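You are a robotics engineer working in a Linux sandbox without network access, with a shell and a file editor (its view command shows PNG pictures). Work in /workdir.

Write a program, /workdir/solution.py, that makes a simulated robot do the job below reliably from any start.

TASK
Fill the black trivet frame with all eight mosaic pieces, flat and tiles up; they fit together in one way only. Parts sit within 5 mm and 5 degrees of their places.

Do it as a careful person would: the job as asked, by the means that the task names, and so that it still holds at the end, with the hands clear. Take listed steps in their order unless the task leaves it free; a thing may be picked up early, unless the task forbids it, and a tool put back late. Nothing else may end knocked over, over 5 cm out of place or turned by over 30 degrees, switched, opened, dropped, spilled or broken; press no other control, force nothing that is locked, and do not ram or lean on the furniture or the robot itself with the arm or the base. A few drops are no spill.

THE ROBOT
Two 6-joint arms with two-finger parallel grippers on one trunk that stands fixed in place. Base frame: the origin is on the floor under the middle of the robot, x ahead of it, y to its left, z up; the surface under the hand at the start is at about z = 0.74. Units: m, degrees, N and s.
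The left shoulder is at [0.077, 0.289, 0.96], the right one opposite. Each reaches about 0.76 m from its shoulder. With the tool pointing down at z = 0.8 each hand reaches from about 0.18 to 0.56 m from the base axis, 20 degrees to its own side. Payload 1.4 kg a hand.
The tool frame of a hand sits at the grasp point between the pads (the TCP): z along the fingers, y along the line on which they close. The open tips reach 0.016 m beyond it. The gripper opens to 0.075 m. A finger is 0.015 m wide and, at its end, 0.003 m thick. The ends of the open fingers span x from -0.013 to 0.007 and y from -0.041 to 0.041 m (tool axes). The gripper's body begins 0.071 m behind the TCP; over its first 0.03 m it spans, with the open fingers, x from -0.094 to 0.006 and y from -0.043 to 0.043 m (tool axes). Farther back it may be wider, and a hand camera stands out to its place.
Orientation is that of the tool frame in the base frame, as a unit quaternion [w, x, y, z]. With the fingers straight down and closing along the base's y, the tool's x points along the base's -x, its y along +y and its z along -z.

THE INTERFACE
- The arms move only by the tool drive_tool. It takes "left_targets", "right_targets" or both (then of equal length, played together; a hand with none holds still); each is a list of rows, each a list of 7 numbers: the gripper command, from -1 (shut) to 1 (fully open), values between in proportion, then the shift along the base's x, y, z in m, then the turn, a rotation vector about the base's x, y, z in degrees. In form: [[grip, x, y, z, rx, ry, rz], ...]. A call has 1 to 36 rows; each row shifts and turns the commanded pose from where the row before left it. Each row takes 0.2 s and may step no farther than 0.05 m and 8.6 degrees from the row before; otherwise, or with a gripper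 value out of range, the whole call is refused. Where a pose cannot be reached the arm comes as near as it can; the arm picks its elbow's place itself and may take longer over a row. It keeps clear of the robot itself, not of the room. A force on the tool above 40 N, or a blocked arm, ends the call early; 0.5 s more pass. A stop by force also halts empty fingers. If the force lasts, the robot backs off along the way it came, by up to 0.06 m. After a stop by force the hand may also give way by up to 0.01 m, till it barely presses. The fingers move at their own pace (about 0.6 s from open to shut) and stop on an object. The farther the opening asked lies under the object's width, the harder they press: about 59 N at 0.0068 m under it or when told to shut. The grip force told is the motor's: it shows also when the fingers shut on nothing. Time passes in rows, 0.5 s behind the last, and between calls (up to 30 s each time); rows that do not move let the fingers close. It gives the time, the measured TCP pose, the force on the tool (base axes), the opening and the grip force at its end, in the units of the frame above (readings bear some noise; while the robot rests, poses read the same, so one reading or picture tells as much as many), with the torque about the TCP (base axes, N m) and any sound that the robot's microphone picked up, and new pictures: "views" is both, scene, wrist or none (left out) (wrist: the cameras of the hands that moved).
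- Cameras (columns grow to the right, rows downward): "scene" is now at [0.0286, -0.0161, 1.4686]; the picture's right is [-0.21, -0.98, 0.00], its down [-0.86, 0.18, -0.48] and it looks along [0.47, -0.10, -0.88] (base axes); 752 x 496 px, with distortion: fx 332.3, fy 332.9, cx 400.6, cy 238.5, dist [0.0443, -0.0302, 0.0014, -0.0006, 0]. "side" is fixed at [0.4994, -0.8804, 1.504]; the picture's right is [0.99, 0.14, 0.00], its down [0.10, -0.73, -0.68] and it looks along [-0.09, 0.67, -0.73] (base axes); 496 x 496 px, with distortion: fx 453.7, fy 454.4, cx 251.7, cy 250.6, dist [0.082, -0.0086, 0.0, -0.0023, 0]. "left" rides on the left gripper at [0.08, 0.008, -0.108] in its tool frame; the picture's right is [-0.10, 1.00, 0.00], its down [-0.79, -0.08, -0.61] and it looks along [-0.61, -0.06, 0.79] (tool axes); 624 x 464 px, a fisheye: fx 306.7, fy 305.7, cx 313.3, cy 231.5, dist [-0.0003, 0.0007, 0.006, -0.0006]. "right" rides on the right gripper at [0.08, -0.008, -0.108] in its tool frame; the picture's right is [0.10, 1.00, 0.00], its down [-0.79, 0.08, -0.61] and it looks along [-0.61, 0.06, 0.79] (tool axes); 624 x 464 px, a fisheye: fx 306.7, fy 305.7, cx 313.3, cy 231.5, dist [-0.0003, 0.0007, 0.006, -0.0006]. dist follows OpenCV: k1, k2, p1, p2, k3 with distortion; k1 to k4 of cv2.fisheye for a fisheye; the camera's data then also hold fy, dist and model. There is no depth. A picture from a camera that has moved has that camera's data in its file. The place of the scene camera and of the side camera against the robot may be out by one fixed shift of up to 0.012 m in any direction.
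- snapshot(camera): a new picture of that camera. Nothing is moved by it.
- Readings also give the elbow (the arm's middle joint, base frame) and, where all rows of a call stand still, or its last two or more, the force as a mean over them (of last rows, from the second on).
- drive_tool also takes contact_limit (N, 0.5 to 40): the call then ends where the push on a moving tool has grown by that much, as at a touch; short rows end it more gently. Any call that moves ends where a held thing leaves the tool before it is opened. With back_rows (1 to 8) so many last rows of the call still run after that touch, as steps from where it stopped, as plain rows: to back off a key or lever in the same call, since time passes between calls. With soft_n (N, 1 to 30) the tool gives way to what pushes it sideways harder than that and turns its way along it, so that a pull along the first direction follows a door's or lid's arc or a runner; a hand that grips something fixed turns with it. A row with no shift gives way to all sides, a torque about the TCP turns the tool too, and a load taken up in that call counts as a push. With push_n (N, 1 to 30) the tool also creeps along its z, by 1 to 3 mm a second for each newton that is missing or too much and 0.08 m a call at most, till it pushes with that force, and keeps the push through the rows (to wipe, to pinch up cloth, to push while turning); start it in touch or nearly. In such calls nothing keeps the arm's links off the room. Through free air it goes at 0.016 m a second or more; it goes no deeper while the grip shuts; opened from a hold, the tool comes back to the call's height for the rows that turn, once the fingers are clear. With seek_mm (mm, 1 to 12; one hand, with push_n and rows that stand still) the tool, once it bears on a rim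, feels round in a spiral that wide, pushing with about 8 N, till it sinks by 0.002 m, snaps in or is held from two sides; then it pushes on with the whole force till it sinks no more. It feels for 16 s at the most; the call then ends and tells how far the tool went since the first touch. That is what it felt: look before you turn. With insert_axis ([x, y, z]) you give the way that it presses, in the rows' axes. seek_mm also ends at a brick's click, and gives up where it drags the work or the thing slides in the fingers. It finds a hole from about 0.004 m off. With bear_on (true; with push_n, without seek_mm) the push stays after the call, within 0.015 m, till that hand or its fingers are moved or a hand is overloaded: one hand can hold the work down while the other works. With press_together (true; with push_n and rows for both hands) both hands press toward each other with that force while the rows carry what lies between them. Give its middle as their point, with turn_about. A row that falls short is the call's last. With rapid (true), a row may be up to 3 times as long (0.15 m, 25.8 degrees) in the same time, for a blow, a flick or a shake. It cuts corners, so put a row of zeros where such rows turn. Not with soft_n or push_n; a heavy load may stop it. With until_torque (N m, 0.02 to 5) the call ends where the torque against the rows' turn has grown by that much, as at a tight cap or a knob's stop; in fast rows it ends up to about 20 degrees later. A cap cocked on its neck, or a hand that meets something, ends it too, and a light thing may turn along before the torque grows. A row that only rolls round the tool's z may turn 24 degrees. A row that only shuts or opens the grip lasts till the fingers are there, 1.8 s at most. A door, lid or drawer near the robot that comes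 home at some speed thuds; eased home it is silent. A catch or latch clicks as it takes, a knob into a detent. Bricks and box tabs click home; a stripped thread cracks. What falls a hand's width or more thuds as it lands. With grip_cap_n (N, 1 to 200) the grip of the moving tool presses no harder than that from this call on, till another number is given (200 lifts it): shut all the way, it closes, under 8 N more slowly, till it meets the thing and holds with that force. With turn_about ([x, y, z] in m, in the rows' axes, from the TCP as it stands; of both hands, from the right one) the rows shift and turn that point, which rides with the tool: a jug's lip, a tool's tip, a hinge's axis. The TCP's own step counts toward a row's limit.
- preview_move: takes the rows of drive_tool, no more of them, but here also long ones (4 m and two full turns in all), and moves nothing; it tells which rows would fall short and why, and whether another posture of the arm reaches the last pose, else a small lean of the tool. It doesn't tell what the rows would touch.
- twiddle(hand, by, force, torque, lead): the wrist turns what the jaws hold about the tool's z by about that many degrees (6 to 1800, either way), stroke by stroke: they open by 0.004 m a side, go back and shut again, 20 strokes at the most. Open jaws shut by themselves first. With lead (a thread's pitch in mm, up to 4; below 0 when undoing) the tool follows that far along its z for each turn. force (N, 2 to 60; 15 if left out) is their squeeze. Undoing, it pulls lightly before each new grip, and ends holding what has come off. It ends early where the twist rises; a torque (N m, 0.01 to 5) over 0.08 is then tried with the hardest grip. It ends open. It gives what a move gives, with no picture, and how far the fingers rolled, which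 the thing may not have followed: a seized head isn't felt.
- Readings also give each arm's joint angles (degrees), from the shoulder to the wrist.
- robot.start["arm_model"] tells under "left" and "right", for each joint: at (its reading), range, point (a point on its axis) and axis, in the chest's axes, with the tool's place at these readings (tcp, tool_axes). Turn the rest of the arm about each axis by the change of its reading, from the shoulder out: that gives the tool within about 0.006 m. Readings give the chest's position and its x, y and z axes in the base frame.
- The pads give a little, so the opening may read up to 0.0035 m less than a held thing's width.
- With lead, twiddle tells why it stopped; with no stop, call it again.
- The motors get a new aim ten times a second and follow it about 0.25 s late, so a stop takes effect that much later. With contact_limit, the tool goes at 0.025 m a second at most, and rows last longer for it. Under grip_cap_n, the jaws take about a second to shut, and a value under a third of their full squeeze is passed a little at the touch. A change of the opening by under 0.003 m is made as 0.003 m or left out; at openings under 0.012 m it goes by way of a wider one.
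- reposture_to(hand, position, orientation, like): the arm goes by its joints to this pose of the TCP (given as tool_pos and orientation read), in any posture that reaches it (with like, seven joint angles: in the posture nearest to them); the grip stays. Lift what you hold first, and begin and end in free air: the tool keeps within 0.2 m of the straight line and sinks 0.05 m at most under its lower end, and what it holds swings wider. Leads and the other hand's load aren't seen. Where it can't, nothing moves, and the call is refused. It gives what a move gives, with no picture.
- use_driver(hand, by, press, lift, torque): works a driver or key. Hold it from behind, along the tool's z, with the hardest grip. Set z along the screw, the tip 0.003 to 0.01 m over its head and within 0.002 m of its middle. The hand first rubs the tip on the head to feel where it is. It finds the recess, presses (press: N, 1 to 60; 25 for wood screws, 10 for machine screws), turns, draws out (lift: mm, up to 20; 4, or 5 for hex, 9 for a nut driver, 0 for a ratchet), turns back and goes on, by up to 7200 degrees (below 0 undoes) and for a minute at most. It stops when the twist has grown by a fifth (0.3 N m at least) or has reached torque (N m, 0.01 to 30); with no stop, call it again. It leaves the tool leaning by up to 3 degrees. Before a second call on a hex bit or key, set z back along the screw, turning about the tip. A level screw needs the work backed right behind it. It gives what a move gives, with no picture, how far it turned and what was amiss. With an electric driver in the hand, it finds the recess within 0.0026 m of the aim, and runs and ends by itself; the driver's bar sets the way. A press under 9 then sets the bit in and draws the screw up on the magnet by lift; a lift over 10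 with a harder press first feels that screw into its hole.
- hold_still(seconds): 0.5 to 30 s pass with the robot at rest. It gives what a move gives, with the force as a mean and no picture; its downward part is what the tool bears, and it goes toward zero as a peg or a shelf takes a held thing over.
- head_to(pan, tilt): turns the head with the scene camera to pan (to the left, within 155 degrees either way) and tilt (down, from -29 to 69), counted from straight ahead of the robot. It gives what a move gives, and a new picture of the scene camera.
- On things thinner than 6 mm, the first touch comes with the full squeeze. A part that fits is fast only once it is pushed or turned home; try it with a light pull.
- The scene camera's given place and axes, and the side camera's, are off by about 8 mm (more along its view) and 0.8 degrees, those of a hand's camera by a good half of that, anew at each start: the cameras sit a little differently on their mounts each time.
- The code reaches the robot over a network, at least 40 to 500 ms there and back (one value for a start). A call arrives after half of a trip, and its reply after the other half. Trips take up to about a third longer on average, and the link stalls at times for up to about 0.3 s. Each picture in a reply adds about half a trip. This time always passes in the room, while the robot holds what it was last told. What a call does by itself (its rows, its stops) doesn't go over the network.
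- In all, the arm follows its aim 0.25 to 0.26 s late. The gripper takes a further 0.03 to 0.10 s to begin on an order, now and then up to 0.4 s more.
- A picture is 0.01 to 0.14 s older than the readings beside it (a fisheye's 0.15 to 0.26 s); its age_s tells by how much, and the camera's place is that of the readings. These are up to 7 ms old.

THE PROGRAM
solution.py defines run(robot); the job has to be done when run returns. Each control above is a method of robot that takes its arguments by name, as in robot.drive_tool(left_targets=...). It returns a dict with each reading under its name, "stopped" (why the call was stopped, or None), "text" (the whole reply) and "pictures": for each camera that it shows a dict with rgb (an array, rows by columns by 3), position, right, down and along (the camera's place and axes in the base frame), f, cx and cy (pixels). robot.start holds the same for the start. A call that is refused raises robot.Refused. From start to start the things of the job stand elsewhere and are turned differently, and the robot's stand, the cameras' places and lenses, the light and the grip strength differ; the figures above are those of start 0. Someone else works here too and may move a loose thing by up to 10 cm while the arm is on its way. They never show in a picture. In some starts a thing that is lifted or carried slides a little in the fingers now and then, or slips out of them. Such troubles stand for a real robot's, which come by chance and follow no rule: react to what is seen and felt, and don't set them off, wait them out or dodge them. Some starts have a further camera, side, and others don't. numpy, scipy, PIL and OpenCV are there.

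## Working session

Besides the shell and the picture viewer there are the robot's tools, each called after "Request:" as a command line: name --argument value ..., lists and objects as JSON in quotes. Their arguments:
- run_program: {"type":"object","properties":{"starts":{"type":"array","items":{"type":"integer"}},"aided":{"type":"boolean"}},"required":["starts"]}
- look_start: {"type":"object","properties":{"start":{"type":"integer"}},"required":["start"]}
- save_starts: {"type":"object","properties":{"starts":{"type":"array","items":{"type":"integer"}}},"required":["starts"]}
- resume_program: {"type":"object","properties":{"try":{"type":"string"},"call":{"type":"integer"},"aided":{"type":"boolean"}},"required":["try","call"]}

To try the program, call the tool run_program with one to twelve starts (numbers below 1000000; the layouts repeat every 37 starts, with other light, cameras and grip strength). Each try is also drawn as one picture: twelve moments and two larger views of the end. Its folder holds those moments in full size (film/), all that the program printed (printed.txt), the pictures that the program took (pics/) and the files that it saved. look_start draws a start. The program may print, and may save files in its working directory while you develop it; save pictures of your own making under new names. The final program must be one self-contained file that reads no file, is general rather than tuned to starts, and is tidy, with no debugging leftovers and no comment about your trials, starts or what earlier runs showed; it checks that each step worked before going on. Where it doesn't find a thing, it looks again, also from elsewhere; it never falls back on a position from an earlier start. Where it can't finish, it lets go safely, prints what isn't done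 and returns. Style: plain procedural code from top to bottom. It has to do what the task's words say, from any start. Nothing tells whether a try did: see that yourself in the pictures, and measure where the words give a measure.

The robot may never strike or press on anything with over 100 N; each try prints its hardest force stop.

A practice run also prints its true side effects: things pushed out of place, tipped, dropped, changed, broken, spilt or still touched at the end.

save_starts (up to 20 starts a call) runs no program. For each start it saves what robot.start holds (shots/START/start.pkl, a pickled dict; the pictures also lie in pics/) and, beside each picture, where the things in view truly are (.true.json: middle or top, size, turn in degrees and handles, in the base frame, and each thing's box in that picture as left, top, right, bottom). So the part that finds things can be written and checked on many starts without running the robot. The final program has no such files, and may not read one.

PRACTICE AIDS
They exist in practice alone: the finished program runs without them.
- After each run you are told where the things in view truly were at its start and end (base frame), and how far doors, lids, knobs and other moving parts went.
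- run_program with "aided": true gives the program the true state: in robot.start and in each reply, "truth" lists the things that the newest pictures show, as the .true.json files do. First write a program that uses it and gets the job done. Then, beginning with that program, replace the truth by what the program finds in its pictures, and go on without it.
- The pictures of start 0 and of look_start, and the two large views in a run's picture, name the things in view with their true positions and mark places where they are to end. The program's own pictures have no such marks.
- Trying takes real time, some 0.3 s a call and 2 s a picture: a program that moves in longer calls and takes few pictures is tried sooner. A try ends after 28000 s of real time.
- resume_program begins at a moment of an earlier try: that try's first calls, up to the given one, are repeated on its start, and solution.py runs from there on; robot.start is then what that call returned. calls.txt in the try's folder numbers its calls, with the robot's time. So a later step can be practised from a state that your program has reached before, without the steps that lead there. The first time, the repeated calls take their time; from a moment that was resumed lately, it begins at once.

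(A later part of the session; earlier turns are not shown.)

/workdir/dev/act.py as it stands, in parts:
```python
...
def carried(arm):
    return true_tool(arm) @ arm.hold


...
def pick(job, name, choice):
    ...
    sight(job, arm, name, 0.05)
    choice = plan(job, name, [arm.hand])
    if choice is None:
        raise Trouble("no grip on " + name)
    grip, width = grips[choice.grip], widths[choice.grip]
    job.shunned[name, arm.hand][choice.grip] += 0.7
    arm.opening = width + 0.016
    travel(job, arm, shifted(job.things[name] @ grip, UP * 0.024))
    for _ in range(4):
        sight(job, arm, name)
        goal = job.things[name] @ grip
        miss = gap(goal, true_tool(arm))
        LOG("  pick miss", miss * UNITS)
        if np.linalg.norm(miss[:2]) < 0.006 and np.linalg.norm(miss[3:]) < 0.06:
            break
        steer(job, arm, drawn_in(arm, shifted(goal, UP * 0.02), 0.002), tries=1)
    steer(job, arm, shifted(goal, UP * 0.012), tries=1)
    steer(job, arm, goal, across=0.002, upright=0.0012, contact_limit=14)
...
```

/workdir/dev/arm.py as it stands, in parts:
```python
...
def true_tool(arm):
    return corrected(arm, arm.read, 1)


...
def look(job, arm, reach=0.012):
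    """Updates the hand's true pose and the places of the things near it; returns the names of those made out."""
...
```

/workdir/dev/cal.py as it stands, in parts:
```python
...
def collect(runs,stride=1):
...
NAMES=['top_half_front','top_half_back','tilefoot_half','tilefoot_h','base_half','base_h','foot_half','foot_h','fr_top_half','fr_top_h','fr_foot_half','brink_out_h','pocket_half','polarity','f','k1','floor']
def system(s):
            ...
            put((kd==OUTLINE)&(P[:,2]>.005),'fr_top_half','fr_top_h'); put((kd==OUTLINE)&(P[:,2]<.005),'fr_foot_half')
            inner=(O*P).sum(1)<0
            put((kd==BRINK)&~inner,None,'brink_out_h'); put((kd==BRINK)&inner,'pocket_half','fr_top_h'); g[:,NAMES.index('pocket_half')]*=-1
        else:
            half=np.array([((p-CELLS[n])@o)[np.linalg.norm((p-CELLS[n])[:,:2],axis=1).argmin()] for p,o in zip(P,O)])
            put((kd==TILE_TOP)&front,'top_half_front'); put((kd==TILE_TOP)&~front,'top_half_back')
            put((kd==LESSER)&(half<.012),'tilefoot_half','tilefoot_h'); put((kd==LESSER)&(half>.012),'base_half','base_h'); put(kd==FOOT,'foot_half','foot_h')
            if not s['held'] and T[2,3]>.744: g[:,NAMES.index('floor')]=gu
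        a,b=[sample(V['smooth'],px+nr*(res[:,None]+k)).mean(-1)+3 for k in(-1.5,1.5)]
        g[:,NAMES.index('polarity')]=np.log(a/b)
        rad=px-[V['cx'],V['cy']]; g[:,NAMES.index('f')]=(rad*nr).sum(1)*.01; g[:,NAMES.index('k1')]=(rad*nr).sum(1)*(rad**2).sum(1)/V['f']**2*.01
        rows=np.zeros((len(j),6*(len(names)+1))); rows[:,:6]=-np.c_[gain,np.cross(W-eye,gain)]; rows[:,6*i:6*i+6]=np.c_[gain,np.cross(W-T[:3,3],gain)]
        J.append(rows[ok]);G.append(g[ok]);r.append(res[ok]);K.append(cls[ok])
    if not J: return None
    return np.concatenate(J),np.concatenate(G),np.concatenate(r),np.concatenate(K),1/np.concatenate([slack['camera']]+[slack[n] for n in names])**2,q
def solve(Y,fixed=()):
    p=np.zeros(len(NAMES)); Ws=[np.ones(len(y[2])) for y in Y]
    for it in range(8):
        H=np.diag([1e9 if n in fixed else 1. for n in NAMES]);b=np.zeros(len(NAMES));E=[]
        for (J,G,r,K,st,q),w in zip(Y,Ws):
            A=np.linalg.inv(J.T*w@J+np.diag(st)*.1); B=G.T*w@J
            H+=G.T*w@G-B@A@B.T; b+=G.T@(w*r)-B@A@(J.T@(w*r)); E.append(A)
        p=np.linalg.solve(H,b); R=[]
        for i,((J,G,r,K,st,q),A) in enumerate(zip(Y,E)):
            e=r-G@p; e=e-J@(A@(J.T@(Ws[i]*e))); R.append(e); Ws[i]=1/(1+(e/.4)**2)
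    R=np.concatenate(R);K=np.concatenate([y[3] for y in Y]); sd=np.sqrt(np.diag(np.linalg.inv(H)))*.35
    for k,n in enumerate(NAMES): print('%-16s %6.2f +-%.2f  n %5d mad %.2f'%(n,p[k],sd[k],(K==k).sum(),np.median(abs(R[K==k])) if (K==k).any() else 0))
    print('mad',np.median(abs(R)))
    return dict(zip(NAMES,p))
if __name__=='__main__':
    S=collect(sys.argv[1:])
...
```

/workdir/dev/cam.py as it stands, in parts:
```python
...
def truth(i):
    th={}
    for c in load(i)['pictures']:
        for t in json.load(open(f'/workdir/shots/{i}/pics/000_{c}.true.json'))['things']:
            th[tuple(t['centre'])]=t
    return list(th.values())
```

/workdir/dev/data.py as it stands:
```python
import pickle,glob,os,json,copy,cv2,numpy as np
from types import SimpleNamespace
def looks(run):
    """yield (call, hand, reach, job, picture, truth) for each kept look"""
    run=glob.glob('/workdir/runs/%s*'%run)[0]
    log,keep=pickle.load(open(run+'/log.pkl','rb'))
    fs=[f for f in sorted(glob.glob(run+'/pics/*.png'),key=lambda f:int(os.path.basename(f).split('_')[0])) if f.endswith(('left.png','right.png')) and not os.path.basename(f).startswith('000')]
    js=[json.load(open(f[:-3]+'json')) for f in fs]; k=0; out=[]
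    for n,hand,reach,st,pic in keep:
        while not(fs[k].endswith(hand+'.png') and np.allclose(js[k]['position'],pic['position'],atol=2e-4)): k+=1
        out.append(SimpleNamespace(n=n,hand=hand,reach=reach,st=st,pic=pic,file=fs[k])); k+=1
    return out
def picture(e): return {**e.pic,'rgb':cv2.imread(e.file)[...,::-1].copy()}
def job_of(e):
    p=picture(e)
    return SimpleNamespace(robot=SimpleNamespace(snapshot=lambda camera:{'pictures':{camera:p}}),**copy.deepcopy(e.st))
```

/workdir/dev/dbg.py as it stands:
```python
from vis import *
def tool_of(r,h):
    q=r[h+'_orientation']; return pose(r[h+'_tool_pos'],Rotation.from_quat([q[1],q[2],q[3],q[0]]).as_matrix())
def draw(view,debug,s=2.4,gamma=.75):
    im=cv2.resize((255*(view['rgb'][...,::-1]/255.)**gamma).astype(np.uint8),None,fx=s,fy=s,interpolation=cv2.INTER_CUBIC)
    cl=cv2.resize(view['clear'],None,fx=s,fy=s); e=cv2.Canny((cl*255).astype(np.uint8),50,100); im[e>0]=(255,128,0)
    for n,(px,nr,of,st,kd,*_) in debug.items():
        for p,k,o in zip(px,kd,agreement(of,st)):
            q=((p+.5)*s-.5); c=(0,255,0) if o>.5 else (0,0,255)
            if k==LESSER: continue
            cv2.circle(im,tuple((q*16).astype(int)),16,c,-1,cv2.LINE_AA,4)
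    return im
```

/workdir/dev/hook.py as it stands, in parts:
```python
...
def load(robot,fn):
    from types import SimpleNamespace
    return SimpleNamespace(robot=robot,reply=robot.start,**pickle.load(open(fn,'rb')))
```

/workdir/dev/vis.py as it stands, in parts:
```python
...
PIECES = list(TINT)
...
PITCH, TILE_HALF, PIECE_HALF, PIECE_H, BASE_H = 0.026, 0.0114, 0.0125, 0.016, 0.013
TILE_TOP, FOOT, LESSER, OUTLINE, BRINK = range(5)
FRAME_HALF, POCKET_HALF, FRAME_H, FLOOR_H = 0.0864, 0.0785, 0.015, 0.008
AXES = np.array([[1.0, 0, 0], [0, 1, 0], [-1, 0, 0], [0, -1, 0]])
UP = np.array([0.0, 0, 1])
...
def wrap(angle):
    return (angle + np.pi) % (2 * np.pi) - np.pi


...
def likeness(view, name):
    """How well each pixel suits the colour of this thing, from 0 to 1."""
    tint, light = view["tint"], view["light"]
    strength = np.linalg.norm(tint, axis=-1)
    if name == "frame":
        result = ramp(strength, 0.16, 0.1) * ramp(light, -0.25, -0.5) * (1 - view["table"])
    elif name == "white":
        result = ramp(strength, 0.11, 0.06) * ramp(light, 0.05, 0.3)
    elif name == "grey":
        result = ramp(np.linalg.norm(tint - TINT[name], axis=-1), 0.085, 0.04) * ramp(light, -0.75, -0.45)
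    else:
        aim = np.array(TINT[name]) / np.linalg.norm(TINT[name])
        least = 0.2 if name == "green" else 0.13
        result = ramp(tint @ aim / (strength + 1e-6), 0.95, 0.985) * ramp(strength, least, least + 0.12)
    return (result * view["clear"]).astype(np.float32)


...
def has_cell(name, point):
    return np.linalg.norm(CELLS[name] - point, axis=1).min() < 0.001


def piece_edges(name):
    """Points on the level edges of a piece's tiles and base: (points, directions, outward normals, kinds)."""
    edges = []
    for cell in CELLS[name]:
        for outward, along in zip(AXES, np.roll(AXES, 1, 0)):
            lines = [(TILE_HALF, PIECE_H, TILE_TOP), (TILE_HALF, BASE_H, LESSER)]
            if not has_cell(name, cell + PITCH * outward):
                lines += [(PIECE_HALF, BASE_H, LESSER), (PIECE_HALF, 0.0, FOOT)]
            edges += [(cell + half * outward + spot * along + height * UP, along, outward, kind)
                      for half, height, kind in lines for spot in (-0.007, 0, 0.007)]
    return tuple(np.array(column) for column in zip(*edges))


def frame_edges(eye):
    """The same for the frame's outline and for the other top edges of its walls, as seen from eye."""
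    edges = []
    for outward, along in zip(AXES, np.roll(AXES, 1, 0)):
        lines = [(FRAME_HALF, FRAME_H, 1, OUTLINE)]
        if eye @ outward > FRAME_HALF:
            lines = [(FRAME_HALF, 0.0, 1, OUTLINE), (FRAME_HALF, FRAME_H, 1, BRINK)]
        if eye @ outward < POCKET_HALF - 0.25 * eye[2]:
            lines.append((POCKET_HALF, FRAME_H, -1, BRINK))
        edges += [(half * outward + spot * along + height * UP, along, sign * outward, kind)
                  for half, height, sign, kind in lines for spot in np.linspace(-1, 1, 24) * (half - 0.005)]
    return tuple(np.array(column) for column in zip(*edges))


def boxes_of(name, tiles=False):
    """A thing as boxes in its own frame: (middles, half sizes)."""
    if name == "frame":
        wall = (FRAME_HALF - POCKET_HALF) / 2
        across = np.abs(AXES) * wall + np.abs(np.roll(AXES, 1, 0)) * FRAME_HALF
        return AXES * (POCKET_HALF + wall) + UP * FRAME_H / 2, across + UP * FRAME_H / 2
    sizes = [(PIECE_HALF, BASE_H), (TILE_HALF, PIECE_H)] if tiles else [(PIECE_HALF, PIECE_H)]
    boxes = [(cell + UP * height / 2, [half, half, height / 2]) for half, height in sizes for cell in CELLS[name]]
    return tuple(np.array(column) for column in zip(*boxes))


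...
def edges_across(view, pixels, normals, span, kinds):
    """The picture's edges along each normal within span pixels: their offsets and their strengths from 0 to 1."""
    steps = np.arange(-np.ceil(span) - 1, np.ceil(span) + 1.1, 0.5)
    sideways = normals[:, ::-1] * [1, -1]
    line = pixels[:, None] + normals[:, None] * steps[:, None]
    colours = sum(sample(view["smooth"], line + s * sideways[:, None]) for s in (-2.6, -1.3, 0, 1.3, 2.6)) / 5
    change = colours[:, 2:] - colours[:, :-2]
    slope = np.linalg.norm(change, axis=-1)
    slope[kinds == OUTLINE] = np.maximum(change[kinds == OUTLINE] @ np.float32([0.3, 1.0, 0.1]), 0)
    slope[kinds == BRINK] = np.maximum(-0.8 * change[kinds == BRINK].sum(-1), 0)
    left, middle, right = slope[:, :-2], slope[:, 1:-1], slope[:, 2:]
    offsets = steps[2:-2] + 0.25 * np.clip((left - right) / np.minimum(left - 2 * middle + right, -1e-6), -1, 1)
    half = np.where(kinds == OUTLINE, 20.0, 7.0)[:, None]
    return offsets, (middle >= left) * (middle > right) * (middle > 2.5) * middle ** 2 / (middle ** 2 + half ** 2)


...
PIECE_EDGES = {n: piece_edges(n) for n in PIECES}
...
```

```bash
cd /workdir/dev; python - <<'E'
import pickle
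log,keep=pickle.load(open('../runs/012_start9/log.pkl','rb'))
for n in (48,51,229,231): 
    k,kw,r=log[n-1]; print(n,k,list(r)[:8]); 
    for t in r.get('truth',[]): print('   ',t)
E
```

```text
48 snapshot ['stopped', 'text', 'taken', 'truth', 'pictures']
    {'name': 'trivet frame', 'centre': [0.501, -0.108, 0.747], 'size': [0.173, 0.173, 0.015], 'yaw': -5.0, 'tilt': 0, 'foot_top_z': [0.74, 0.755]}
    {'name': 'mosaic piece', 'centre': [0.353, -0.251, 0.748], 'size': [0.051, 0.051, 0.016], 'yaw': -57.0, 'tilt': 0, 'foot_top_z': [0.74, 0.756]}
    {'name': 'mosaic piece', 'centre': [0.547, -0.101, 0.759], 'size': [0.051, 0.077, 0.016], 'yaw': 173.0, 'tilt': 6, 'foot_top_z': [0.749, 0.77]}
    {'name': 'mosaic piece', 'centre': [0.603, -0.414, 0.748], 'size': [0.077, 0.051, 0.016], 'yaw': -119.0, 'tilt': 0, 'foot_top_z': [0.74, 0.756]}
    {'name': 'mosaic piece', 'centre': [0.321, -0.056, 0.748], 'size': [0.077, 0.077, 0.016], 'yaw': 5.0, 'tilt': 0, 'foot_top_z': [0.74, 0.756]}
    {'name': 'mosaic piece', 'centre': [0.466, -0.321, 0.748], 'size': [0.051, 0.077, 0.016], 'yaw': -45.0, 'tilt': 0, 'foot_top_z': [0.74, 0.756]}
    {'name': 'mosaic piece', 'centre': [0.593, 0.225, 0.748], 'size': [0.077, 0.077, 0.016], 'yaw': 159.0, 'tilt': 0, 'foot_top_z': [0.74, 0.756]}
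    {'name': 'mosaic piece', 'centre': [0.409, -0.477, 0.748], 'size': [0.077, 0.077, 0.016], 'yaw': -39.0, 'tilt': 0, 'foot_top_z': [0.74, 0.756]}
    {'name': 'mosaic piece', 'centre': [0.466, 0.065, 0.748], 'size': [0.077, 0.077, 0.016], 'yaw': 162.0, 'tilt': 0, 'foot_top_z': [0.74, 0.756]}
    {'name': 'leaflet', 'centre': [0.721, -0.14, 0.873], 'size': [0.42, 0.193, 0.265], 'yaw': 90.0, 'tilt': 0, 'foot_top_z': [0.74, 1.005]}
    {'name': 'gift carton back top flap', 'centre': [0.941, -0.065, 0.751], 'handles': [[0.911, -0.065, 0.751]], 'moves': 'turns', 'axis': [0.0, -1.0, 0.0], 'pivot': [0.979, -0.065, 0.751], 'now': 0.0, 'shut_open': [90.0, 0.0]}
    {'name': 'gift carton front top flap', 'centre': [0.941, -0.215, 0.742], 'handles': [[0.911, -0.215, 0.742]], 'moves': 'turns', 'axis': [0.0, 1.0, 0.0], 'pivot': [0.979, -0.215, 0.742], 'now': 0.0, 'shut_open': [90.0, 0.0]}
    {'name': 'gift carton left top flap', 'centre': [0.945, -0.25, 0.748], 'handles': [[0.915, -0.25, 0.748]], 'moves': 'turns', 'axis': [0.0, -1.0, -0.03], 'pivot': [0.983, -0.25, 0.748], 'now': 0.0, 'shut_open': [90.0, 0.0]}
51 snapshot ['stopped', 'text', 'taken', 'truth', 'pictures']
    {'name': 'trivet frame', 'centre': [0.501, -0.108, 0.747], 'size': [0.173, 0.173, 0.015], 'yaw': -5.0, 'tilt': 0, 'foot_top_z': [0.74, 0.755]}
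    {'name': 'mosaic piece', 'centre': [0.353, -0.251, 0.748], 'size': [0.051, 0.051, 0.016], 'yaw': -57.0, 'tilt': 0, 'foot_top_z': [0.74, 0.756]}
    {'name': 'mosaic piece', 'centre': [0.547, -0.101, 0.756], 'size': [0.051, 0.077, 0.016], 'yaw': 174.0, 'tilt': 0, 'foot_top_z': [0.748, 0.764]}
    {'name': 'mosaic piece', 'centre': [0.603, -0.414, 0.748], 'size': [0.077, 0.051, 0.016], 'yaw': -119.0, 'tilt': 0, 'foot_top_z': [0.74, 0.756]}
    {'name': 'mosaic piece', 'centre': [0.321, -0.056, 0.748], 'size': [0.077, 0.077, 0.016], 'yaw': 5.0, 'tilt': 0, 'foot_top_z': [0.74, 0.756]}
    {'name': 'mosaic piece', 'centre': [0.466, -0.321, 0.748], 'size': [0.051, 0.077, 0.016], 'yaw': -45.0, 'tilt': 0, 'foot_top_z': [0.74, 0.756]}
    {'name': 'mosaic piece', 'centre': [0.593, 0.225, 0.748], 'size': [0.077, 0.077, 0.016], 'yaw': 159.0, 'tilt': 0, 'foot_top_z': [0.74, 0.756]}
    {'name': 'mosaic piece', 'centre': [0.409, -0.477, 0.748], 'size': [0.077, 0.077, 0.016], 'yaw': -39.0, 'tilt': 0, 'foot_top_z': [0.74, 0.756]}
    {'name': 'mosaic piece', 'centre': [0.466, 0.065, 0.748], 'size': [0.077, 0.077, 0.016], 'yaw': 162.0, 'tilt': 0, 'foot_top_z': [0.74, 0.756]}
    {'name': 'leaflet', 'centre': [0.721, -0.14, 0.873], 'size': [0.42, 0.193, 0.265], 'yaw': 90.0, 'tilt': 0, 'foot_top_z': [0.74, 1.005]}
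    {'name': 'gift carton back top flap', 'centre': [0.941, -0.065, 0.751], 'handles': [[0.911, -0.065, 0.751]], 'moves': 'turns', 'axis': [0.0, -1.0, 0.0], 'pivot': [0.979, -0.065, 0.751], 'now': 0.0, 'shut_open': [90.0, 0.0]}
    {'name': 'gift carton front top flap', 'centre': [0.941, -0.215, 0.742], 'handles': [[0.911, -0.215, 0.742]], 'moves': 'turns', 'axis': [0.0, 1.0, 0.0], 'pivot': [0.979, -0.215, 0.742], 'now': 0.0, 'shut_open': [90.0, 0.0]}
    {'name': 'gift carton left top flap', 'centre': [0.945, -0.25, 0.748], 'handles': [[0.915, -0.25, 0.748]], 'moves': 'turns', 'axis': [0.0, -1.0, -0.03], 'pivot': [0.983, -0.25, 0.748], 'now': 0.0, 'shut_open': [90.0, 0.0]}
229 snapshot ['stopped', 'text', 'taken', 'truth', 'pictures']
    {'name': 'trivet frame', 'centre': [0.501, -0.108, 0.747], 'size': [0.173, 0.173, 0.015], 'yaw': -5.0, 'tilt': 0, 'foot_top_z': [0.74, 0.755]}
    {'name': 'mosaic piece', 'centre': [0.353, -0.251, 0.748], 'size': [0.051, 0.051, 0.016], 'yaw': -57.0, 'tilt': 0, 'foot_top_z': [0.74, 0.756]}
    {'name': 'mosaic piece', 'centre': [0.554, -0.101, 0.756], 'size': [0.051, 0.077, 0.016], 'yaw': 175.0, 'tilt': 0, 'foot_top_z': [0.748, 0.764]}
    {'name': 'mosaic piece', 'centre': [0.603, -0.414, 0.748], 'size': [0.077, 0.051, 0.016], 'yaw': -119.0, 'tilt': 0, 'foot_top_z': [0.74, 0.756]}
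    {'name': 'mosaic piece', 'centre': [0.321, -0.056, 0.748], 'size': [0.077, 0.077, 0.016], 'yaw': 5.0, 'tilt': 0, 'foot_top_z': [0.74, 0.756]}
    {'name': 'mosaic piece', 'centre': [0.466, -0.321, 0.748], 'size': [0.051, 0.077, 0.016], 'yaw': -45.0, 'tilt': 0, 'foot_top_z': [0.74, 0.756]}
    {'name': 'mosaic piece', 'centre': [0.54, -0.071, 0.763], 'size': [0.077, 0.077, 0.016], 'yaw': 174.0, 'tilt': 0, 'foot_top_z': [0.755, 0.77]}
    {'name': 'mosaic piece', 'centre': [0.409, -0.477, 0.748], 'size': [0.077, 0.077, 0.016], 'yaw': -39.0, 'tilt': 0, 'foot_top_z': [0.74, 0.756]}
    {'name': 'mosaic piece', 'centre': [0.535, 0.05, 0.748], 'size': [0.077, 0.077, 0.016], 'yaw': 163.0, 'tilt': 0, 'foot_top_z': [0.74, 0.756]}
    {'name': 'leaflet', 'centre': [0.721, -0.14, 0.873], 'size': [0.42, 0.193, 0.265], 'yaw': 90.0, 'tilt': 0, 'foot_top_z': [0.74, 1.005]}
    {'name': 'gift carton back top flap', 'centre': [0.941, -0.065, 0.751], 'handles': [[0.911, -0.065, 0.751]], 'moves': 'turns', 'axis': [0.0, -1.0, 0.0], 'pivot': [0.979, -0.065, 0.751], 'now': 0.0, 'shut_open': [90.0, 0.0]}
231 snapshot ['stopped', 'text', 'taken', 'truth', 'pictures']
    {'name': 'trivet frame', 'centre': [0.501, -0.108, 0.747], 'size': [0.173, 0.173, 0.015], 'yaw': -5.0, 'tilt': 0, 'foot_top_z': [0.74, 0.755]}
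    {'name': 'mosaic piece', 'centre': [0.353, -0.251, 0.748], 'size': [0.051, 0.051, 0.016], 'yaw': -57.0, 'tilt': 0, 'foot_top_z': [0.74, 0.756]}
    {'name': 'mosaic piece', 'centre': [0.554, -0.101, 0.756], 'size': [0.051, 0.077, 0.016], 'yaw': 175.0, 'tilt': 0, 'foot_top_z': [0.748, 0.764]}
    {'name': 'mosaic piece', 'centre': [0.603, -0.414, 0.748], 'size': [0.077, 0.051, 0.016], 'yaw': -119.0, 'tilt': 0, 'foot_top_z': [0.74, 0.756]}
    {'name': 'mosaic piece', 'centre': [0.321, -0.056, 0.748], 'size': [0.077, 0.077, 0.016], 'yaw': 5.0, 'tilt': 0, 'foot_top_z': [0.74, 0.756]}
    {'name': 'mosaic piece', 'centre': [0.466, -0.321, 0.748], 'size': [0.051, 0.077, 0.016], 'yaw': -45.0, 'tilt': 0, 'foot_top_z': [0.74, 0.756]}
    {'name': 'mosaic piece', 'centre': [0.54, -0.072, 0.758], 'size': [0.077, 0.077, 0.016], 'yaw': 174.0, 'tilt': 0, 'foot_top_z': [0.75, 0.766]}
    {'name': 'mosaic piece', 'centre': [0.409, -0.477, 0.748], 'size': [0.077, 0.077, 0.016], 'yaw': -39.0, 'tilt': 0, 'foot_top_z': [0.74, 0.756]}
    {'name': 'mosaic piece', 'centre': [0.535, 0.05, 0.748], 'size': [0.077, 0.077, 0.016], 'yaw': 163.0, 'tilt': 0, 'foot_top_z': [0.74, 0.756]}
    {'name': 'leaflet', 'centre': [0.721, -0.14, 0.873], 'size': [0.42, 0.193, 0.265], 'yaw': 90.0, 'tilt': 0, 'foot_top_z': [0.74, 1.005]}
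    {'name': 'gift carton back top flap', 'centre': [0.941, -0.065, 0.751], 'handles': [[0.911, -0.065, 0.751]], 'moves': 'turns', 'axis': [0.0, -1.0, 0.0], 'pivot': [0.979, -0.065, 0.751], 'now': 0.0, 'shut_open': [90.0, 0.0]}
```

```bash
cd /workdir/dev; cat >> data.py <<'E'
def truths(run):
    run=glob.glob('/workdir/runs/%s*'%run)[0]
    log,keep=pickle.load(open(run+'/log.pkl','rb')); n0=keep[0][0]-1-[i for i,l in enumerate(log) if l[0]=='snapshot' and np.allclose(list(l[2]['pictures'].values())[0]['position'],keep[0][4]['position'])][-1]
    return {i+1+n0:l[2].get('truth') for i,l in enumerate(log)}
SIZE={'frame':(173,173),'yellow':(51,51),'white':(51,77),'blue':(77,51),'teal':(77,77),'grey':(51,77),'green':(77,77),'orange':(77,77),'red':(77,77)}
def identify(truth,est):
    """name -> truth entry, for estimated poses"""
    out={}
    for n,T in est.items():
        c=[(np.linalg.norm(np.array(t['centre'][:2])-T[:2,3])+.03*abs((np.radians(t['yaw'])-np.arctan2(T[1,0],T[0,0])+np.pi)%(2*np.pi)-np.pi)*(n!='frame'),i) for i,t in enumerate(truth or []) if 'size' in t and t['name'] in('mosaic piece','trivet frame') and tuple(int(round(s*1000)) for s in t['size'][:2])==SIZE[n]]
        if c and min(c)[0]<.04: out[n]=truth[min(c)[1]]
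    return out
def errors(truth,est,eye):
    """errors (radial, tangential, z in mm, yaw, est tilt, true tilt) after aligning the map on the things that are not held"""
    tr=identify(truth,est); wrap=lambda a:(a+np.pi)%(2*np.pi)-np.pi
    ns=list(tr)
    if not ns: return {}
    P=np.array([est[n][:3,3]+est[n][:3,2]*(.0075 if n=='frame' else .008) for n in ns]); Q=np.array([tr[n]['centre'] for n in ns],float)
    Q[:,2]=[.7475 if n=='frame' else (tr[n]['centre'][2]+np.mean(tr[n]['foot_top_z'])*(tr[n]['tilt']==0))/(1+(tr[n]['tilt']==0)) for n in ns]
    dy=np.array([wrap((np.radians(tr[n]['yaw'])-np.arctan2(est[n][1,0],est[n][0,0]))*(4 if n=='frame' else 1))/(4 if n=='frame' else 1) for n in ns])
    return ns,P,Q,dy,tr
def rel_errors(truth,est,eye,target,refs):
    r=errors(truth,est,eye)
    if not r or target not in r[0]: return None
    ns,P,Q,dy,tr=r; m=np.array([n!=target for n in ns]); ref=np.array([n in refs and n!=target for n in ns])
    if not ref.any(): return None
    p,q=P[m,:2]-P[m,:2].mean(0),Q[m,:2]-Q[m,:2].mean(0); L=.06**2
    a=((p[:,0]*q[:,1]-p[:,1]*q[:,0]).sum()+L*dy[m].sum())/((p*p).sum()+L*m.sum())
    R=np.array([[np.cos(a),-np.sin(a)],[np.sin(a),np.cos(a)]]); E=P[:,:2]@R.T-Q[:,:2]; i=ns.index(target)
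    e=E[i]-E[ref].mean(0); o=P[i,:2]-eye[:2]; o/=np.linalg.norm(o)
    return np.array([e@o*1e3,(o[0]*e[1]-o[1]*e[0])*1e3,(P[i,2]-Q[i,2])*1e3,np.degrees(a-dy[i]),np.degrees(np.arccos(min(1,est[target][2,2]))),tr[target]['tilt']])
E
cat > ev.py <<'E'
import sys,vis,arm,act
from act import *
from data import *
np.set_printoptions(precision=1,suppress=True,linewidth=200)
def replay(run,verbose=False):
    """re-run the looks with the hold carried along from the grasp"""
    TR=truths(run); H=[];Pl=[]; carry=None; lost=0
    for e in looks(run):
        job=job_of(e); a=job.arms[e.hand]
        if a.held:
            if carry is None or carry[0]!=a.held: carry=(a.held,a.hold,a.hold)
            a.hold,a.first_hold=carry[1:]
        else: carry=None
        msg=[]; arm.LOG=lambda *x,**k: msg.append(' '.join(map(str,x[1:3] if x[0]=='held' else x[1:])))
        seen=look(job,a,e.reach); eye=(true_tool(a)@a.mount)[:3,3]
        est={n:job.things[n] for n in seen if n!=a.held}
        if a.held: carry=(a.held,a.hold,a.first_hold)
        near=np.linalg.norm(gap(job.things['frame'],true_tool(a))[:2])<.1
        lost+=near and 'frame' not in seen
        r=None
        if 'frame' in est and near:
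            for n in job.placed:
                r=rel_errors(TR[e.n],est,eye,n,['frame'])
                if r is not None: Pl.append(r)
            r=None
            if a.held:
                r=rel_errors(TR[e.n],{**est,a.held:carried(a)},eye,a.held,['frame']+job.placed)
                if r is not None: H.append(r)
        if verbose and near: print(e.n,a.held,r,' | '.join(msg))
    return H,Pl,lost
def report(runs,verbose=False):
    R=[replay(r,verbose) for r in runs]
    for k,t in enumerate(('held  ','placed')):
        X=np.array([x for r in R for x in r[k]])
        if len(X): X[:,4]-=X[:,5]; X=X[:,:5]; print(t,len(X),'mean',X.mean(0).round(2).tolist(),'sd',X.std(0).round(2).tolist(),'max',abs(X).max(0))
    print('lost',sum(r[2] for r in R))
if __name__=='__main__': report([a for a in sys.argv[1:] if a!='-v'],'-v' in sys.argv)
E
time python ev.py 012 -v | cut -c1-150
```

```text
8 None None red 60/0.89 frame 70/0.94
39 white [ 2.8  0.4 -2.5  0.9  1.1  2. ] white 25/0.86 | red 13/0.97 grey 20/0.90 frame 45/0.85
41 white [ 3.4 -1.  -3.3  1.8  4.1  2. ] white 26/0.69 | grey 13/0.72 frame 45/0.77
44 white [ 3.5 -0.3 -3.7  2.6  4.2  6. ] white 26/0.83 | grey 22/0.99 frame 46/0.77
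46 white [ 2.7 -0.6 -2.4  2.5  1.2  6. ] white 25/0.80 | grey 19/0.99 frame 47/0.80
48 white [ 3.1 -1.2 -1.6  1.8  0.3  6. ] white 25/0.70 | grey 19/0.99 frame 47/0.75
51 None None red 17/1.00 grey 32/1.00 white 43/0.85 frame 58/0.82
53 None None red 14/0.98 grey 29/0.93 white 48/0.90 frame 60/0.90
55 None None grey 22/1.00 white 43/0.93 frame 57/0.88
61 white [-1.3 -0.1  0.5 -0.5  1.6  0. ] white 25/0.98 | grey 23/0.97 frame 45/0.76
63 white [-1.1  0.8  0.9  0.8  0.4  1. ] white 24/0.96 | grey 14/0.75 frame 46/0.87
65 white [ 1.6 -0.4 -0.6  0.4  1.2  1. ] white 26/0.80 | frame 45/0.81
67 white [ 2.7  0.6 -1.5  2.   0.7  0. ] white 27/0.81 | grey 13/0.77 frame 46/0.82
70 white [ 3.7  0.1 -1.7  1.6  0.2  1. ] white 28/0.72 | grey 14/0.88 frame 46/0.84
72 white [ 3.5  0.1 -2.4  1.6  0.1  1. ] white 28/0.73 | grey 14/0.93 frame 47/0.79
75 None None grey 25/1.00 white 47/0.90 frame 58/0.89
77 None None grey 24/0.94 white 48/0.89 frame 60/0.90
79 None None grey 13/0.98 white 45/0.74 frame 48/0.80
85 white [ 0.9 -0.7 -0.1 -0.   1.9  1. ] white 28/0.84 | grey 14/1.00 frame 46/0.77
87 white [ 0.7 -0.2 -1.1  1.   2.   2. ] white 29/0.83 | frame 44/0.69
89 white [ 2.5 -0.9 -0.9  1.1  2.2  2. ] white 29/0.75 | frame 46/0.90
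92 white [ 3.2 -1.3 -1.6 -0.2  0.4  1. ] white 29/0.77 | grey 12/0.75 frame 45/0.88
96 white [ 4.4 -1.  -2.4  1.   0.1  1. ] white 29/0.74 | frame 46/0.84
98 white [ 3.9  0.1 -2.   1.1  0.5  1. ] white 29/0.67 | frame 46/0.79
101 None None grey 14/0.76 white 48/0.94 frame 60/0.87
103 None None red 18/0.98 grey 32/0.99 white 48/0.90 frame 63/0.87
105 None None grey 23/0.92 white 41/0.89 frame 56/0.85
110 white [ 1.  -0.  -0.2 -1.5  1.9  0. ] white 24/0.73 | grey 21/0.99 frame 46/0.79
112 white [3.9 0.6 1.3 1.7 1.3 2. ] white 26/0.91 | grey 14/0.79 frame 45/0.79
114 white [ 2.4 -0.  -1.8  1.4  1.5  2. ] white 26/0.90 | frame 45/0.80
117 white [ 3.1  0.2 -2.6  1.9  0.6  1. ] white 26/0.84 | grey 14/0.88 frame 45/0.77
121 white [ 3.4 -0.1 -2.5  1.6  3.2  2. ] white 27/0.79 | grey 20/0.94 frame 45/0.72
123 white [ 3.4 -0.6 -2.6  1.5  0.6  2. ] white 27/0.81 | grey 14/0.93 frame 46/0.76
126 None None red 13/1.00 grey 30/1.00 white 46/0.90 frame 58/0.83
128 None None red 16/1.00 grey 30/1.00 white 48/0.88 frame 61/0.88
130 None None white 43/0.93 frame 57/0.83
135 white [-1.2 -0.2  0.5 -0.1  1.5  0. ] white 24/0.93 | frame 46/0.82
137 white [-1.8 -0.2  1.1 -0.1  0.8  1. ] white 24/0.90 | frame 44/0.78
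139 white [-0.  -0.4  0.6 -0.2  0.4  1. ] white 24/0.86 | frame 45/0.79
142 white [ 1.  -0.1 -0.4 -0.1  0.2  0. ] white 26/0.81 | frame 45/0.79
144 white [ 2.1 -0.2 -0.2  0.3  0.9  0. ] white 25/0.77 | frame 45/0.76
147 None None white 47/0.90 frame 58/0.88
149 None None white 48/0.87 frame 58/0.91
151 None None white 47/0.86 frame 48/0.84
156 white [-1.5  0.4 -0.  -0.7  1.4  1. ] white 28/0.99 | frame 46/0.82
158 white [-1.8  0.1  0.5 -0.7  1.8  2. ] white 28/0.88 | frame 44/0.82
160 white [-2.7  0.3  0.4 -0.1  2.   2. ] white 28/0.83 | frame 46/0.91
162 white [-3.1  0.8  0.9 -0.2  2.3  2. ] white 28/0.83 | frame 45/0.93
165 None None white 48/0.94 frame 46/0.85
180 green None green 41/0.91 | red 33/0.99
181 green [ 2.1 -0.3 -0.9  0.2  0.3  0. ] green 43/0.87 | red 33/0.97 frame 50/0.57 white 14/0.89
184 green [ 2.8  0.  -1.  -0.5  0.4  1. ] green 43/0.88 | red 40/0.97 frame 54/0.59 white 13/0.85
186 green [ 2.7 -0.8 -0.9 -0.7  0.2  1. ] green 43/0.89 | red 41/0.92 frame 52/0.63 white 13/0.91
189 green [ 2.2  0.  -0.9 -0.7  0.4  1. ] green 43/0.88 | red 40/0.98 frame 56/0.59 white 12/0.91
191 green [ 2.1  0.1 -0.4 -0.5  0.2  1. ] green 42/0.84 | red 41/0.96 frame 58/0.53 white 27/0.90
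194 None None red 38/0.98 green 60/0.90 frame 61/0.57 white 43/0.99
197 None None green 60/0.95 frame 64/0.58 white 39/1.00
199 None None green 58/0.96 frame 55/0.64 white 36/0.93
204 green [ 0.8 -1.8 -1.4  1.4  0.5  0. ] green 43/0.84 | frame 41/0.69 white 11/0.82
206 green [ 3.1 -2.3 -3.4  1.5  0.4  1. ] green 43/0.89 | frame 39/0.76 white 15/0.85
209 green [ 3.4 -2.3 -3.2  1.2  0.4  1. ] green 42/0.95 | frame 39/0.75 white 16/0.99
211 green [ 4.9 -2.3 -3.   1.3  0.7  1. ] green 43/0.87 | frame 38/0.76 white 16/1.00
215 green [ 4.7 -2.4 -3.4  1.   0.5  1. ] green 42/0.92 | frame 39/0.76 white 15/1.00
217 green [ 5.2 -2.4 -3.1  0.5  0.3  1. ] green 43/0.86 | frame 38/0.72 white 16/0.99
219 green [ 4.9 -2.2 -3.2  1.   0.4  1. ] green 43/0.84 | frame 38/0.75 white 24/1.00
223 green [ 3.4 -1.6 -1.8  0.9  0.8  1. ] green 42/0.89 | frame 41/0.70 white 20/0.98
227 green [ 3.  -1.9 -1.9  1.1  0.3  1. ] green 42/0.87 | frame 39/0.73 white 18/1.00
229 green [ 2.7 -0.8 -2.   1.2  0.3  0. ] green 42/0.85 | frame 38/0.73 white 24/1.00
231 green [ 1.6 -1.1 -1.3  0.9  0.2  0. ] green 42/0.91 | frame 38/0.69 white 28/1.00
234 None None green 60/0.91 frame 52/0.55 white 43/0.81
263 teal None teal 43/0.81 | red 15/0.95
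264 teal None teal 42/0.82 | 
265 teal None teal 42/0.71 | 
held   48 mean [2.04, -0.57, -1.32, 0.71, -0.32] sd [2.06, 0.91, 1.37, 0.94, 1.31] max [5.2 2.4 3.7 2.6 5.7]
placed 20 mean [-0.32, -1.05, 0.07, -0.01, 0.0] sd [0.42, 0.72, 0.1, 0.51, 0.0] max [0.9 2.2 0.2 1.3 0. ]
lost 4
real	0m23.368s
user	0m22.420s
sys	0m0.573s
```

```bash
cd /workdir/dev; python - <<'E'
v=open('vis.py').read()
v=v.replace('''            lines = [(TILE_HALF, PIECE_H, TILE_TOP), (TILE_HALF, BASE_H, LESSER)]
            if not has_cell(name, cell + PITCH * outward):
                lines += [(PIECE_HALF, BASE_H, LESSER), (PIECE_HALF, 0.0, FOOT)]''','''            lines = [(TILE_HALF, PIECE_H, TILE_TOP), (GEO["tilefoot_half"], GEO["tilefoot_h"], LESSER)]
            if not has_cell(name, cell + PITCH * outward):
                lines += [(GEO["base_half"], GEO["base_h"], LESSER), (GEO["foot_half"], GEO["foot_h"], FOOT)]''')
v=v.replace('''        lines = [(FRAME_HALF, FRAME_H, 1, OUTLINE)]
        if eye @ outward > FRAME_HALF:
            lines = [(FRAME_HALF, 0.0, 1, OUTLINE), (FRAME_HALF, FRAME_H, 1, BRINK)]
        if eye @ outward < POCKET_HALF - 0.25 * eye[2]:
            lines.append((POCKET_HALF, FRAME_H, -1, BRINK))''','''        lines = [(GEO["fr_top_half"], GEO["fr_top_h"], 1, OUTLINE)]
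        if eye @ outward > FRAME_HALF:
            lines = [(GEO["fr_foot_half"], 0.0, 1, OUTLINE), (GEO["fr_top_half"], GEO["brink_out_h"], 1, BRINK)]
        if eye @ outward < POCKET_HALF - 0.25 * eye[2]:
            lines.append((GEO["pocket_half"], GEO["fr_top_h"], -1, BRINK))''')
v=v.replace('''AXES = np.array''','''GEO = dict(tilefoot_half=.0114, tilefoot_h=.013, base_half=.0125, base_h=.013, foot_half=.0122, foot_h=.001, fr_top_half=.0866,
           fr_top_h=.015, fr_foot_half=.0872, brink_out_h=.015, pocket_half=.0793, polarity=.25)
AXES = np.array''',1)
v=v.replace('''    half = np.where(kinds == OUTLINE''','''    light = np.log(colours.mean(-1) + 3)
    offsets -= GEO["polarity"] * (light[:, :-4] - light[:, 4:])
    half = np.where(kinds == OUTLINE''')
open('vis.py','w').write(v)
c=open('cal.py').read()
c=c[:c.index("if __name__")]+'''
def update(p):
    for k in vis.GEO: vis.GEO[k]+=p[k]*(1 if k=='polarity' else 1e-3)
    vis.TILE_HALF+=(p['top_half_front']+p['top_half_back'])/2e3
    for n in PIECES: vis.PIECE_EDGES[n]=piece_edges(n)
    print({k:round(v*1e3,2) for k,v in vis.GEO.items()},vis.TILE_HALF)
if __name__=='__main__':
    S=collect(sys.argv[1:])
    for it in range(3):
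        Y=[y for y in map(system,S) if y]
        print('shares',{n:round(np.mean([y[5][n][1] for y in Y if n in y[5] and y[5][n][0]>10]),2) for n in ['frame']+PIECES})
        if it==2: solve(Y)
        update(solve(Y,('f','k1'),it==2))
'''
c=c.replace("def solve(Y,fixed=()):","def solve(Y,fixed=(),show=True):").replace("    for k,n in enumerate(NAMES): print","    for k,n in enumerate(NAMES if show else []): print").replace("for k in(-1.5,1.5)]","for k in(-1,1)]")
open('cal.py','w').write(c)
E
time python cal.py 012
```

```text
shares {'frame': np.float64(0.84), 'red': np.float64(0.97), 'yellow': np.float64(nan), 'orange': np.float64(nan), 'blue': np.float64(nan), 'teal': np.float64(0.88), 'green': np.float64(0.94), 'grey': np.float64(0.96), 'white': np.float64(0.95)}
mad 0.18919521670858536
{'tilefoot_half': np.float64(11.44), 'tilefoot_h': np.float64(12.96), 'base_half': np.float64(12.46), 'base_h': np.float64(12.62), 'foot_half': np.float64(11.82), 'foot_h': np.float64(0.88), 'fr_top_half': np.float64(86.71), 'fr_top_h': np.float64(14.58), 'fr_foot_half': np.float64(88.1), 'brink_out_h': np.float64(14.27), 'pocket_half': np.float64(79.39), 'polarity': np.float64(351.1)} 0.011366931059067727
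shares {'frame': np.float64(0.85), 'red': np.float64(0.96), 'yellow': np.float64(nan), 'orange': np.float64(nan), 'blue': np.float64(nan), 'teal': np.float64(0.88), 'green': np.float64(0.93), 'grey': np.float64(0.96), 'white': np.float64(0.95)}
mad 0.16078600134162985
{'tilefoot_half': np.float64(11.51), 'tilefoot_h': np.float64(13.02), 'base_half': np.float64(12.44), 'base_h': np.float64(12.27), 'foot_half': np.float64(11.94), 'foot_h': np.float64(0.91), 'fr_top_half': np.float64(86.94), 'fr_top_h': np.float64(14.22), 'fr_foot_half': np.float64(88.25), 'brink_out_h': np.float64(13.89), 'pocket_half': np.float64(79.71), 'polarity': np.float64(293.51)} 0.011385333544969322
shares {'frame': np.float64(0.81), 'red': np.float64(0.97), 'yellow': np.float64(nan), 'orange': np.float64(nan), 'blue': np.float64(nan), 'teal': np.float64(0.88), 'green': np.float64(0.93), 'grey': np.float64(0.97), 'white': np.float64(0.94)}
top_half_front    -0.05 +-0.01  n  2613 mad 0.20
top_half_back      0.07 +-0.01  n  3392 mad 0.17
tilefoot_half      0.01 +-0.01  n  2359 mad 0.29
tilefoot_h         0.01 +-0.02  n     0 mad 0.00
base_half         -0.07 +-0.01  n  1828 mad 0.31
base_h            -0.17 +-0.02  n     0 mad 0.00
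foot_half         -0.03 +-0.18  n    15 mad 0.07
foot_h            -0.02 +-0.17  n     0 mad 0.00
fr_top_half        0.02 +-0.14  n  2228 mad 0.05
fr_top_h          -0.40 +-0.20  n     0 mad 0.00
fr_foot_half       0.26 +-0.07  n   144 mad 0.25
brink_out_h       -0.14 +-0.12  n   155 mad 0.11
pocket_half       -0.52 +-0.17  n    19 mad 0.09
polarity          -0.02 +-0.01  n     0 mad 0.00
f                 -0.08 +-0.10  n     0 mad 0.00
k1                -0.11 +-0.05  n     0 mad 0.00
floor             -0.80 +-0.14  n     0 mad 0.00
mad 0.1665600594915313
top_half_front    -0.06 +-0.01  n  2613 mad 0.20
top_half_back      0.07 +-0.01  n  3392 mad 0.17
tilefoot_half      0.01 +-0.01  n  2359 mad 0.29
tilefoot_h         0.02 +-0.02  n     0 mad 0.00
base_half         -0.08 +-0.01  n  1828 mad 0.31
base_h            -0.16 +-0.02  n     0 mad 0.00
foot_half         -0.04 +-0.18  n    15 mad 0.07
foot_h            -0.01 +-0.17  n     0 mad 0.00
fr_top_half        0.11 +-0.13  n  2228 mad 0.05
fr_top_h          -0.39 +-0.20  n     0 mad 0.00
fr_foot_half       0.28 +-0.07  n   144 mad 0.24
brink_out_h       -0.15 +-0.12  n   155 mad 0.11
pocket_half       -0.43 +-0.17  n    19 mad 0.10
polarity          -0.01 +-0.01  n     0 mad 0.00
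f                 -0.00 +-0.00  n     0 mad 0.00
k1                -0.00 +-0.00  n     0 mad 0.00
floor             -0.68 +-0.13  n     0 mad 0.00
mad 0.16670525582946547
{'tilefoot_half': np.float64(11.52), 'tilefoot_h': np.float64(13.04), 'base_half': np.float64(12.36), 'base_h': np.float64(12.1), 'foot_half': np.float64(11.9), 'foot_h': np.float64(0.91), 'fr_top_half': np.float64(87.05), 'fr_top_h': np.float64(13.83), 'fr_foot_half': np.float64(88.53), 'brink_out_h': np.float64(13.74), 'pocket_half': np.float64(79.27), 'polarity': np.float64(279.12)} 0.011391861062756305
numpy/_core/fromnumeric.py:3860: RuntimeWarning: Mean of empty slice.
  return _methods._mean(a, axis=axis, dtype=dtype,
numpy/_core/_methods.py:144: RuntimeWarning: invalid value encountered in scalar divide
  ret = ret.dtype.type(ret / rcount)

real	0m35.640s
user	0m33.691s
sys	0m1.753s
```

```bash
cd /workdir/dev; python - <<'E'
v=open('vis.py').read()
v=v.replace('''    if name == "frame":
        wall = (FRAME_HALF - POCKET_HALF) / 2
''','''    if name == "frame" and tiles:
        wall = (GEO["fr_top_half"] - GEO["pocket_half"]) / 2
        across = np.abs(AXES) * wall + np.abs(np.roll(AXES, 1, 0)) * GEO["fr_top_half"]
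        h = min(GEO["fr_top_h"], GEO["brink_out_h"])
        return AXES * (GEO["pocket_half"] + wall) + UP * h / 2, across + UP * h / 2
    if name == "frame":
        wall = (FRAME_HALF - POCKET_HALF) / 2
''')
v=v.replace('sizes = [(PIECE_HALF, BASE_H), (TILE_HALF, PIECE_H)]','sizes = [(min(GEO["foot_half"], GEO["base_half"]), min(GEO["base_h"], GEO["tilefoot_h"])), (min(TILE_HALF, GEO["tilefoot_half"]), PIECE_H)]')
open('vis.py','w').write(v)
c=open('cal.py').read()
c=c.replace("round(v*1e3,2)","round(float(v)*1e3,2)").replace("n:round(np.mean([y[5][n][1] for y in Y if n in y[5] and y[5][n][0]>10]),2)","n:round(float(np.mean([y[5][n][1] for y in Y if n in y[5] and y[5][n][0]>10] or [0])),2)").replace("range(3):\n        Y","range(4):\n        Y").replace("it==2","it==3")
open('cal.py','w').write(c)
E
time python cal.py 012
```

```text
shares {'frame': 0.84, 'red': 0.97, 'yellow': 0.0, 'orange': 0.0, 'blue': 0.0, 'teal': 0.88, 'green': 0.94, 'grey': 0.95, 'white': 0.93}
mad 0.20125229444753986
{'tilefoot_half': 11.4, 'tilefoot_h': 12.92, 'base_half': 12.4, 'base_h': 13.1, 'foot_half': 12.12, 'foot_h': 1.24, 'fr_top_half': 87.14, 'fr_top_h': 14.48, 'fr_foot_half': 88.06, 'brink_out_h': 14.31, 'pocket_half': 79.79, 'polarity': 360.97} 0.011353606188471865
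shares {'frame': 0.84, 'red': 0.96, 'yellow': 0.0, 'orange': 0.0, 'blue': 0.0, 'teal': 0.87, 'green': 0.94, 'grey': 0.95, 'white': 0.93}
mad 0.1927058700085141
{'tilefoot_half': 11.5, 'tilefoot_h': 12.94, 'base_half': 12.22, 'base_h': 13.36, 'foot_half': 12.15, 'foot_h': 1.3, 'fr_top_half': 87.32, 'fr_top_h': 14.12, 'fr_foot_half': 88.73, 'brink_out_h': 13.8, 'pocket_half': 79.96, 'polarity': 351.2} 0.01135468530395602
shares {'frame': 0.84, 'red': 0.96, 'yellow': 0.0, 'orange': 0.0, 'blue': 0.0, 'teal': 0.87, 'green': 0.93, 'grey': 0.95, 'white': 0.93}
mad 0.1895125151818754
{'tilefoot_half': 11.6, 'tilefoot_h': 13.06, 'base_half': 12.07, 'base_h': 13.48, 'foot_half': 12.23, 'foot_h': 1.33, 'fr_top_half': 87.56, 'fr_top_h': 13.59, 'fr_foot_half': 88.92, 'brink_out_h': 13.7, 'pocket_half': 80.16, 'polarity': 252.08} 0.011401554295793192
shares {'frame': 0.84, 'red': 0.96, 'yellow': 0.0, 'orange': 0.0, 'blue': 0.0, 'teal': 0.88, 'green': 0.93, 'grey': 0.97, 'white': 0.93}
top_half_front    -0.01 +-0.01  n  2657 mad 0.21
top_half_back      0.05 +-0.01  n  3460 mad 0.19
tilefoot_half      0.10 +-0.01  n  2445 mad 0.29
tilefoot_h         0.12 +-0.02  n     0 mad 0.00
base_half         -0.06 +-0.01  n  2016 mad 0.24
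base_h             0.01 +-0.02  n     0 mad 0.00
foot_half          0.07 +-0.02  n  1458 mad 0.24
foot_h             0.09 +-0.02  n     0 mad 0.00
fr_top_half        0.23 +-0.11  n  2867 mad 0.13
fr_top_h          -0.30 +-0.13  n     0 mad 0.00
fr_foot_half       0.20 +-0.06  n   146 mad 0.21
brink_out_h       -0.03 +-0.12  n   148 mad 0.16
pocket_half        0.20 +-0.10  n  2952 mad 0.16
polarity          -0.03 +-0.01  n     0 mad 0.00
f                  0.36 +-0.08  n     0 mad 0.00
k1                -0.07 +-0.04  n     0 mad 0.00
floor             -0.26 +-0.11  n     0 mad 0.00
mad 0.1907346150146142
top_half_front    -0.00 +-0.01  n  2657 mad 0.21
top_half_back      0.06 +-0.01  n  3460 mad 0.19
tilefoot_half      0.10 +-0.01  n  2445 mad 0.30
tilefoot_h         0.13 +-0.02  n     0 mad 0.00
base_half         -0.06 +-0.01  n  2016 mad 0.24
base_h             0.01 +-0.02  n     0 mad 0.00
foot_half          0.07 +-0.02  n  1458 mad 0.24
foot_h             0.08 +-0.02  n     0 mad 0.00
fr_top_half        0.29 +-0.09  n  2867 mad 0.13
fr_top_h          -0.31 +-0.13  n     0 mad 0.00
fr_foot_half       0.20 +-0.06  n   146 mad 0.21
brink_out_h       -0.00 +-0.12  n   148 mad 0.17
pocket_half        0.25 +-0.09  n  2952 mad 0.16
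polarity          -0.03 +-0.01  n     0 mad 0.00
f                  0.00 +-0.00  n     0 mad 0.00
k1                 0.00 +-0.00  n     0 mad 0.00
floor             -0.22 +-0.10  n     0 mad 0.00
mad 0.19038458890794283
{'tilefoot_half': 11.7, 'tilefoot_h': 13.18, 'base_half': 12.02, 'base_h': 13.5, 'foot_half': 12.31, 'foot_h': 1.42, 'fr_top_half': 87.84, 'fr_top_h': 13.28, 'fr_foot_half': 89.11, 'brink_out_h': 13.7, 'pocket_half': 80.41, 'polarity': 217.68} 0.01142858563834809
real	0m40.523s
user	0m38.370s
sys	0m1.773s
```

```bash
cd /workdir/dev; python - <<'E'
import arm
from act import *
from data import *
from dbg import draw
L={e.n:e for e in looks('012')}
ims=[]
for n in (197,246):
    e=L[n]; job=job_of(e); a=job.arms[e.hand]; arm.LOG=lambda *x,**k:print(x); look(job,a,e.reach)
    ims.append(draw(a.view,arm.DEBUG,s=3,gamma=.6))
cv2.imwrite('/tmp/m.jpg',ims[0]); cv2.imwrite('/tmp/m2.jpg',ims[1])
E
```

```text
('look', 'green 60/0.97 frame 64/0.57 white 40/0.99')
('held', 'teal', '54/0.80', array([ 0.46471081, -0.26275971, -0.52357455,  0.71666189,  0.23862735,
        0.27791776]))
('look', 'red 60/1.00 frame 39/0.39 white 46/0.98 green 60/0.99')
```

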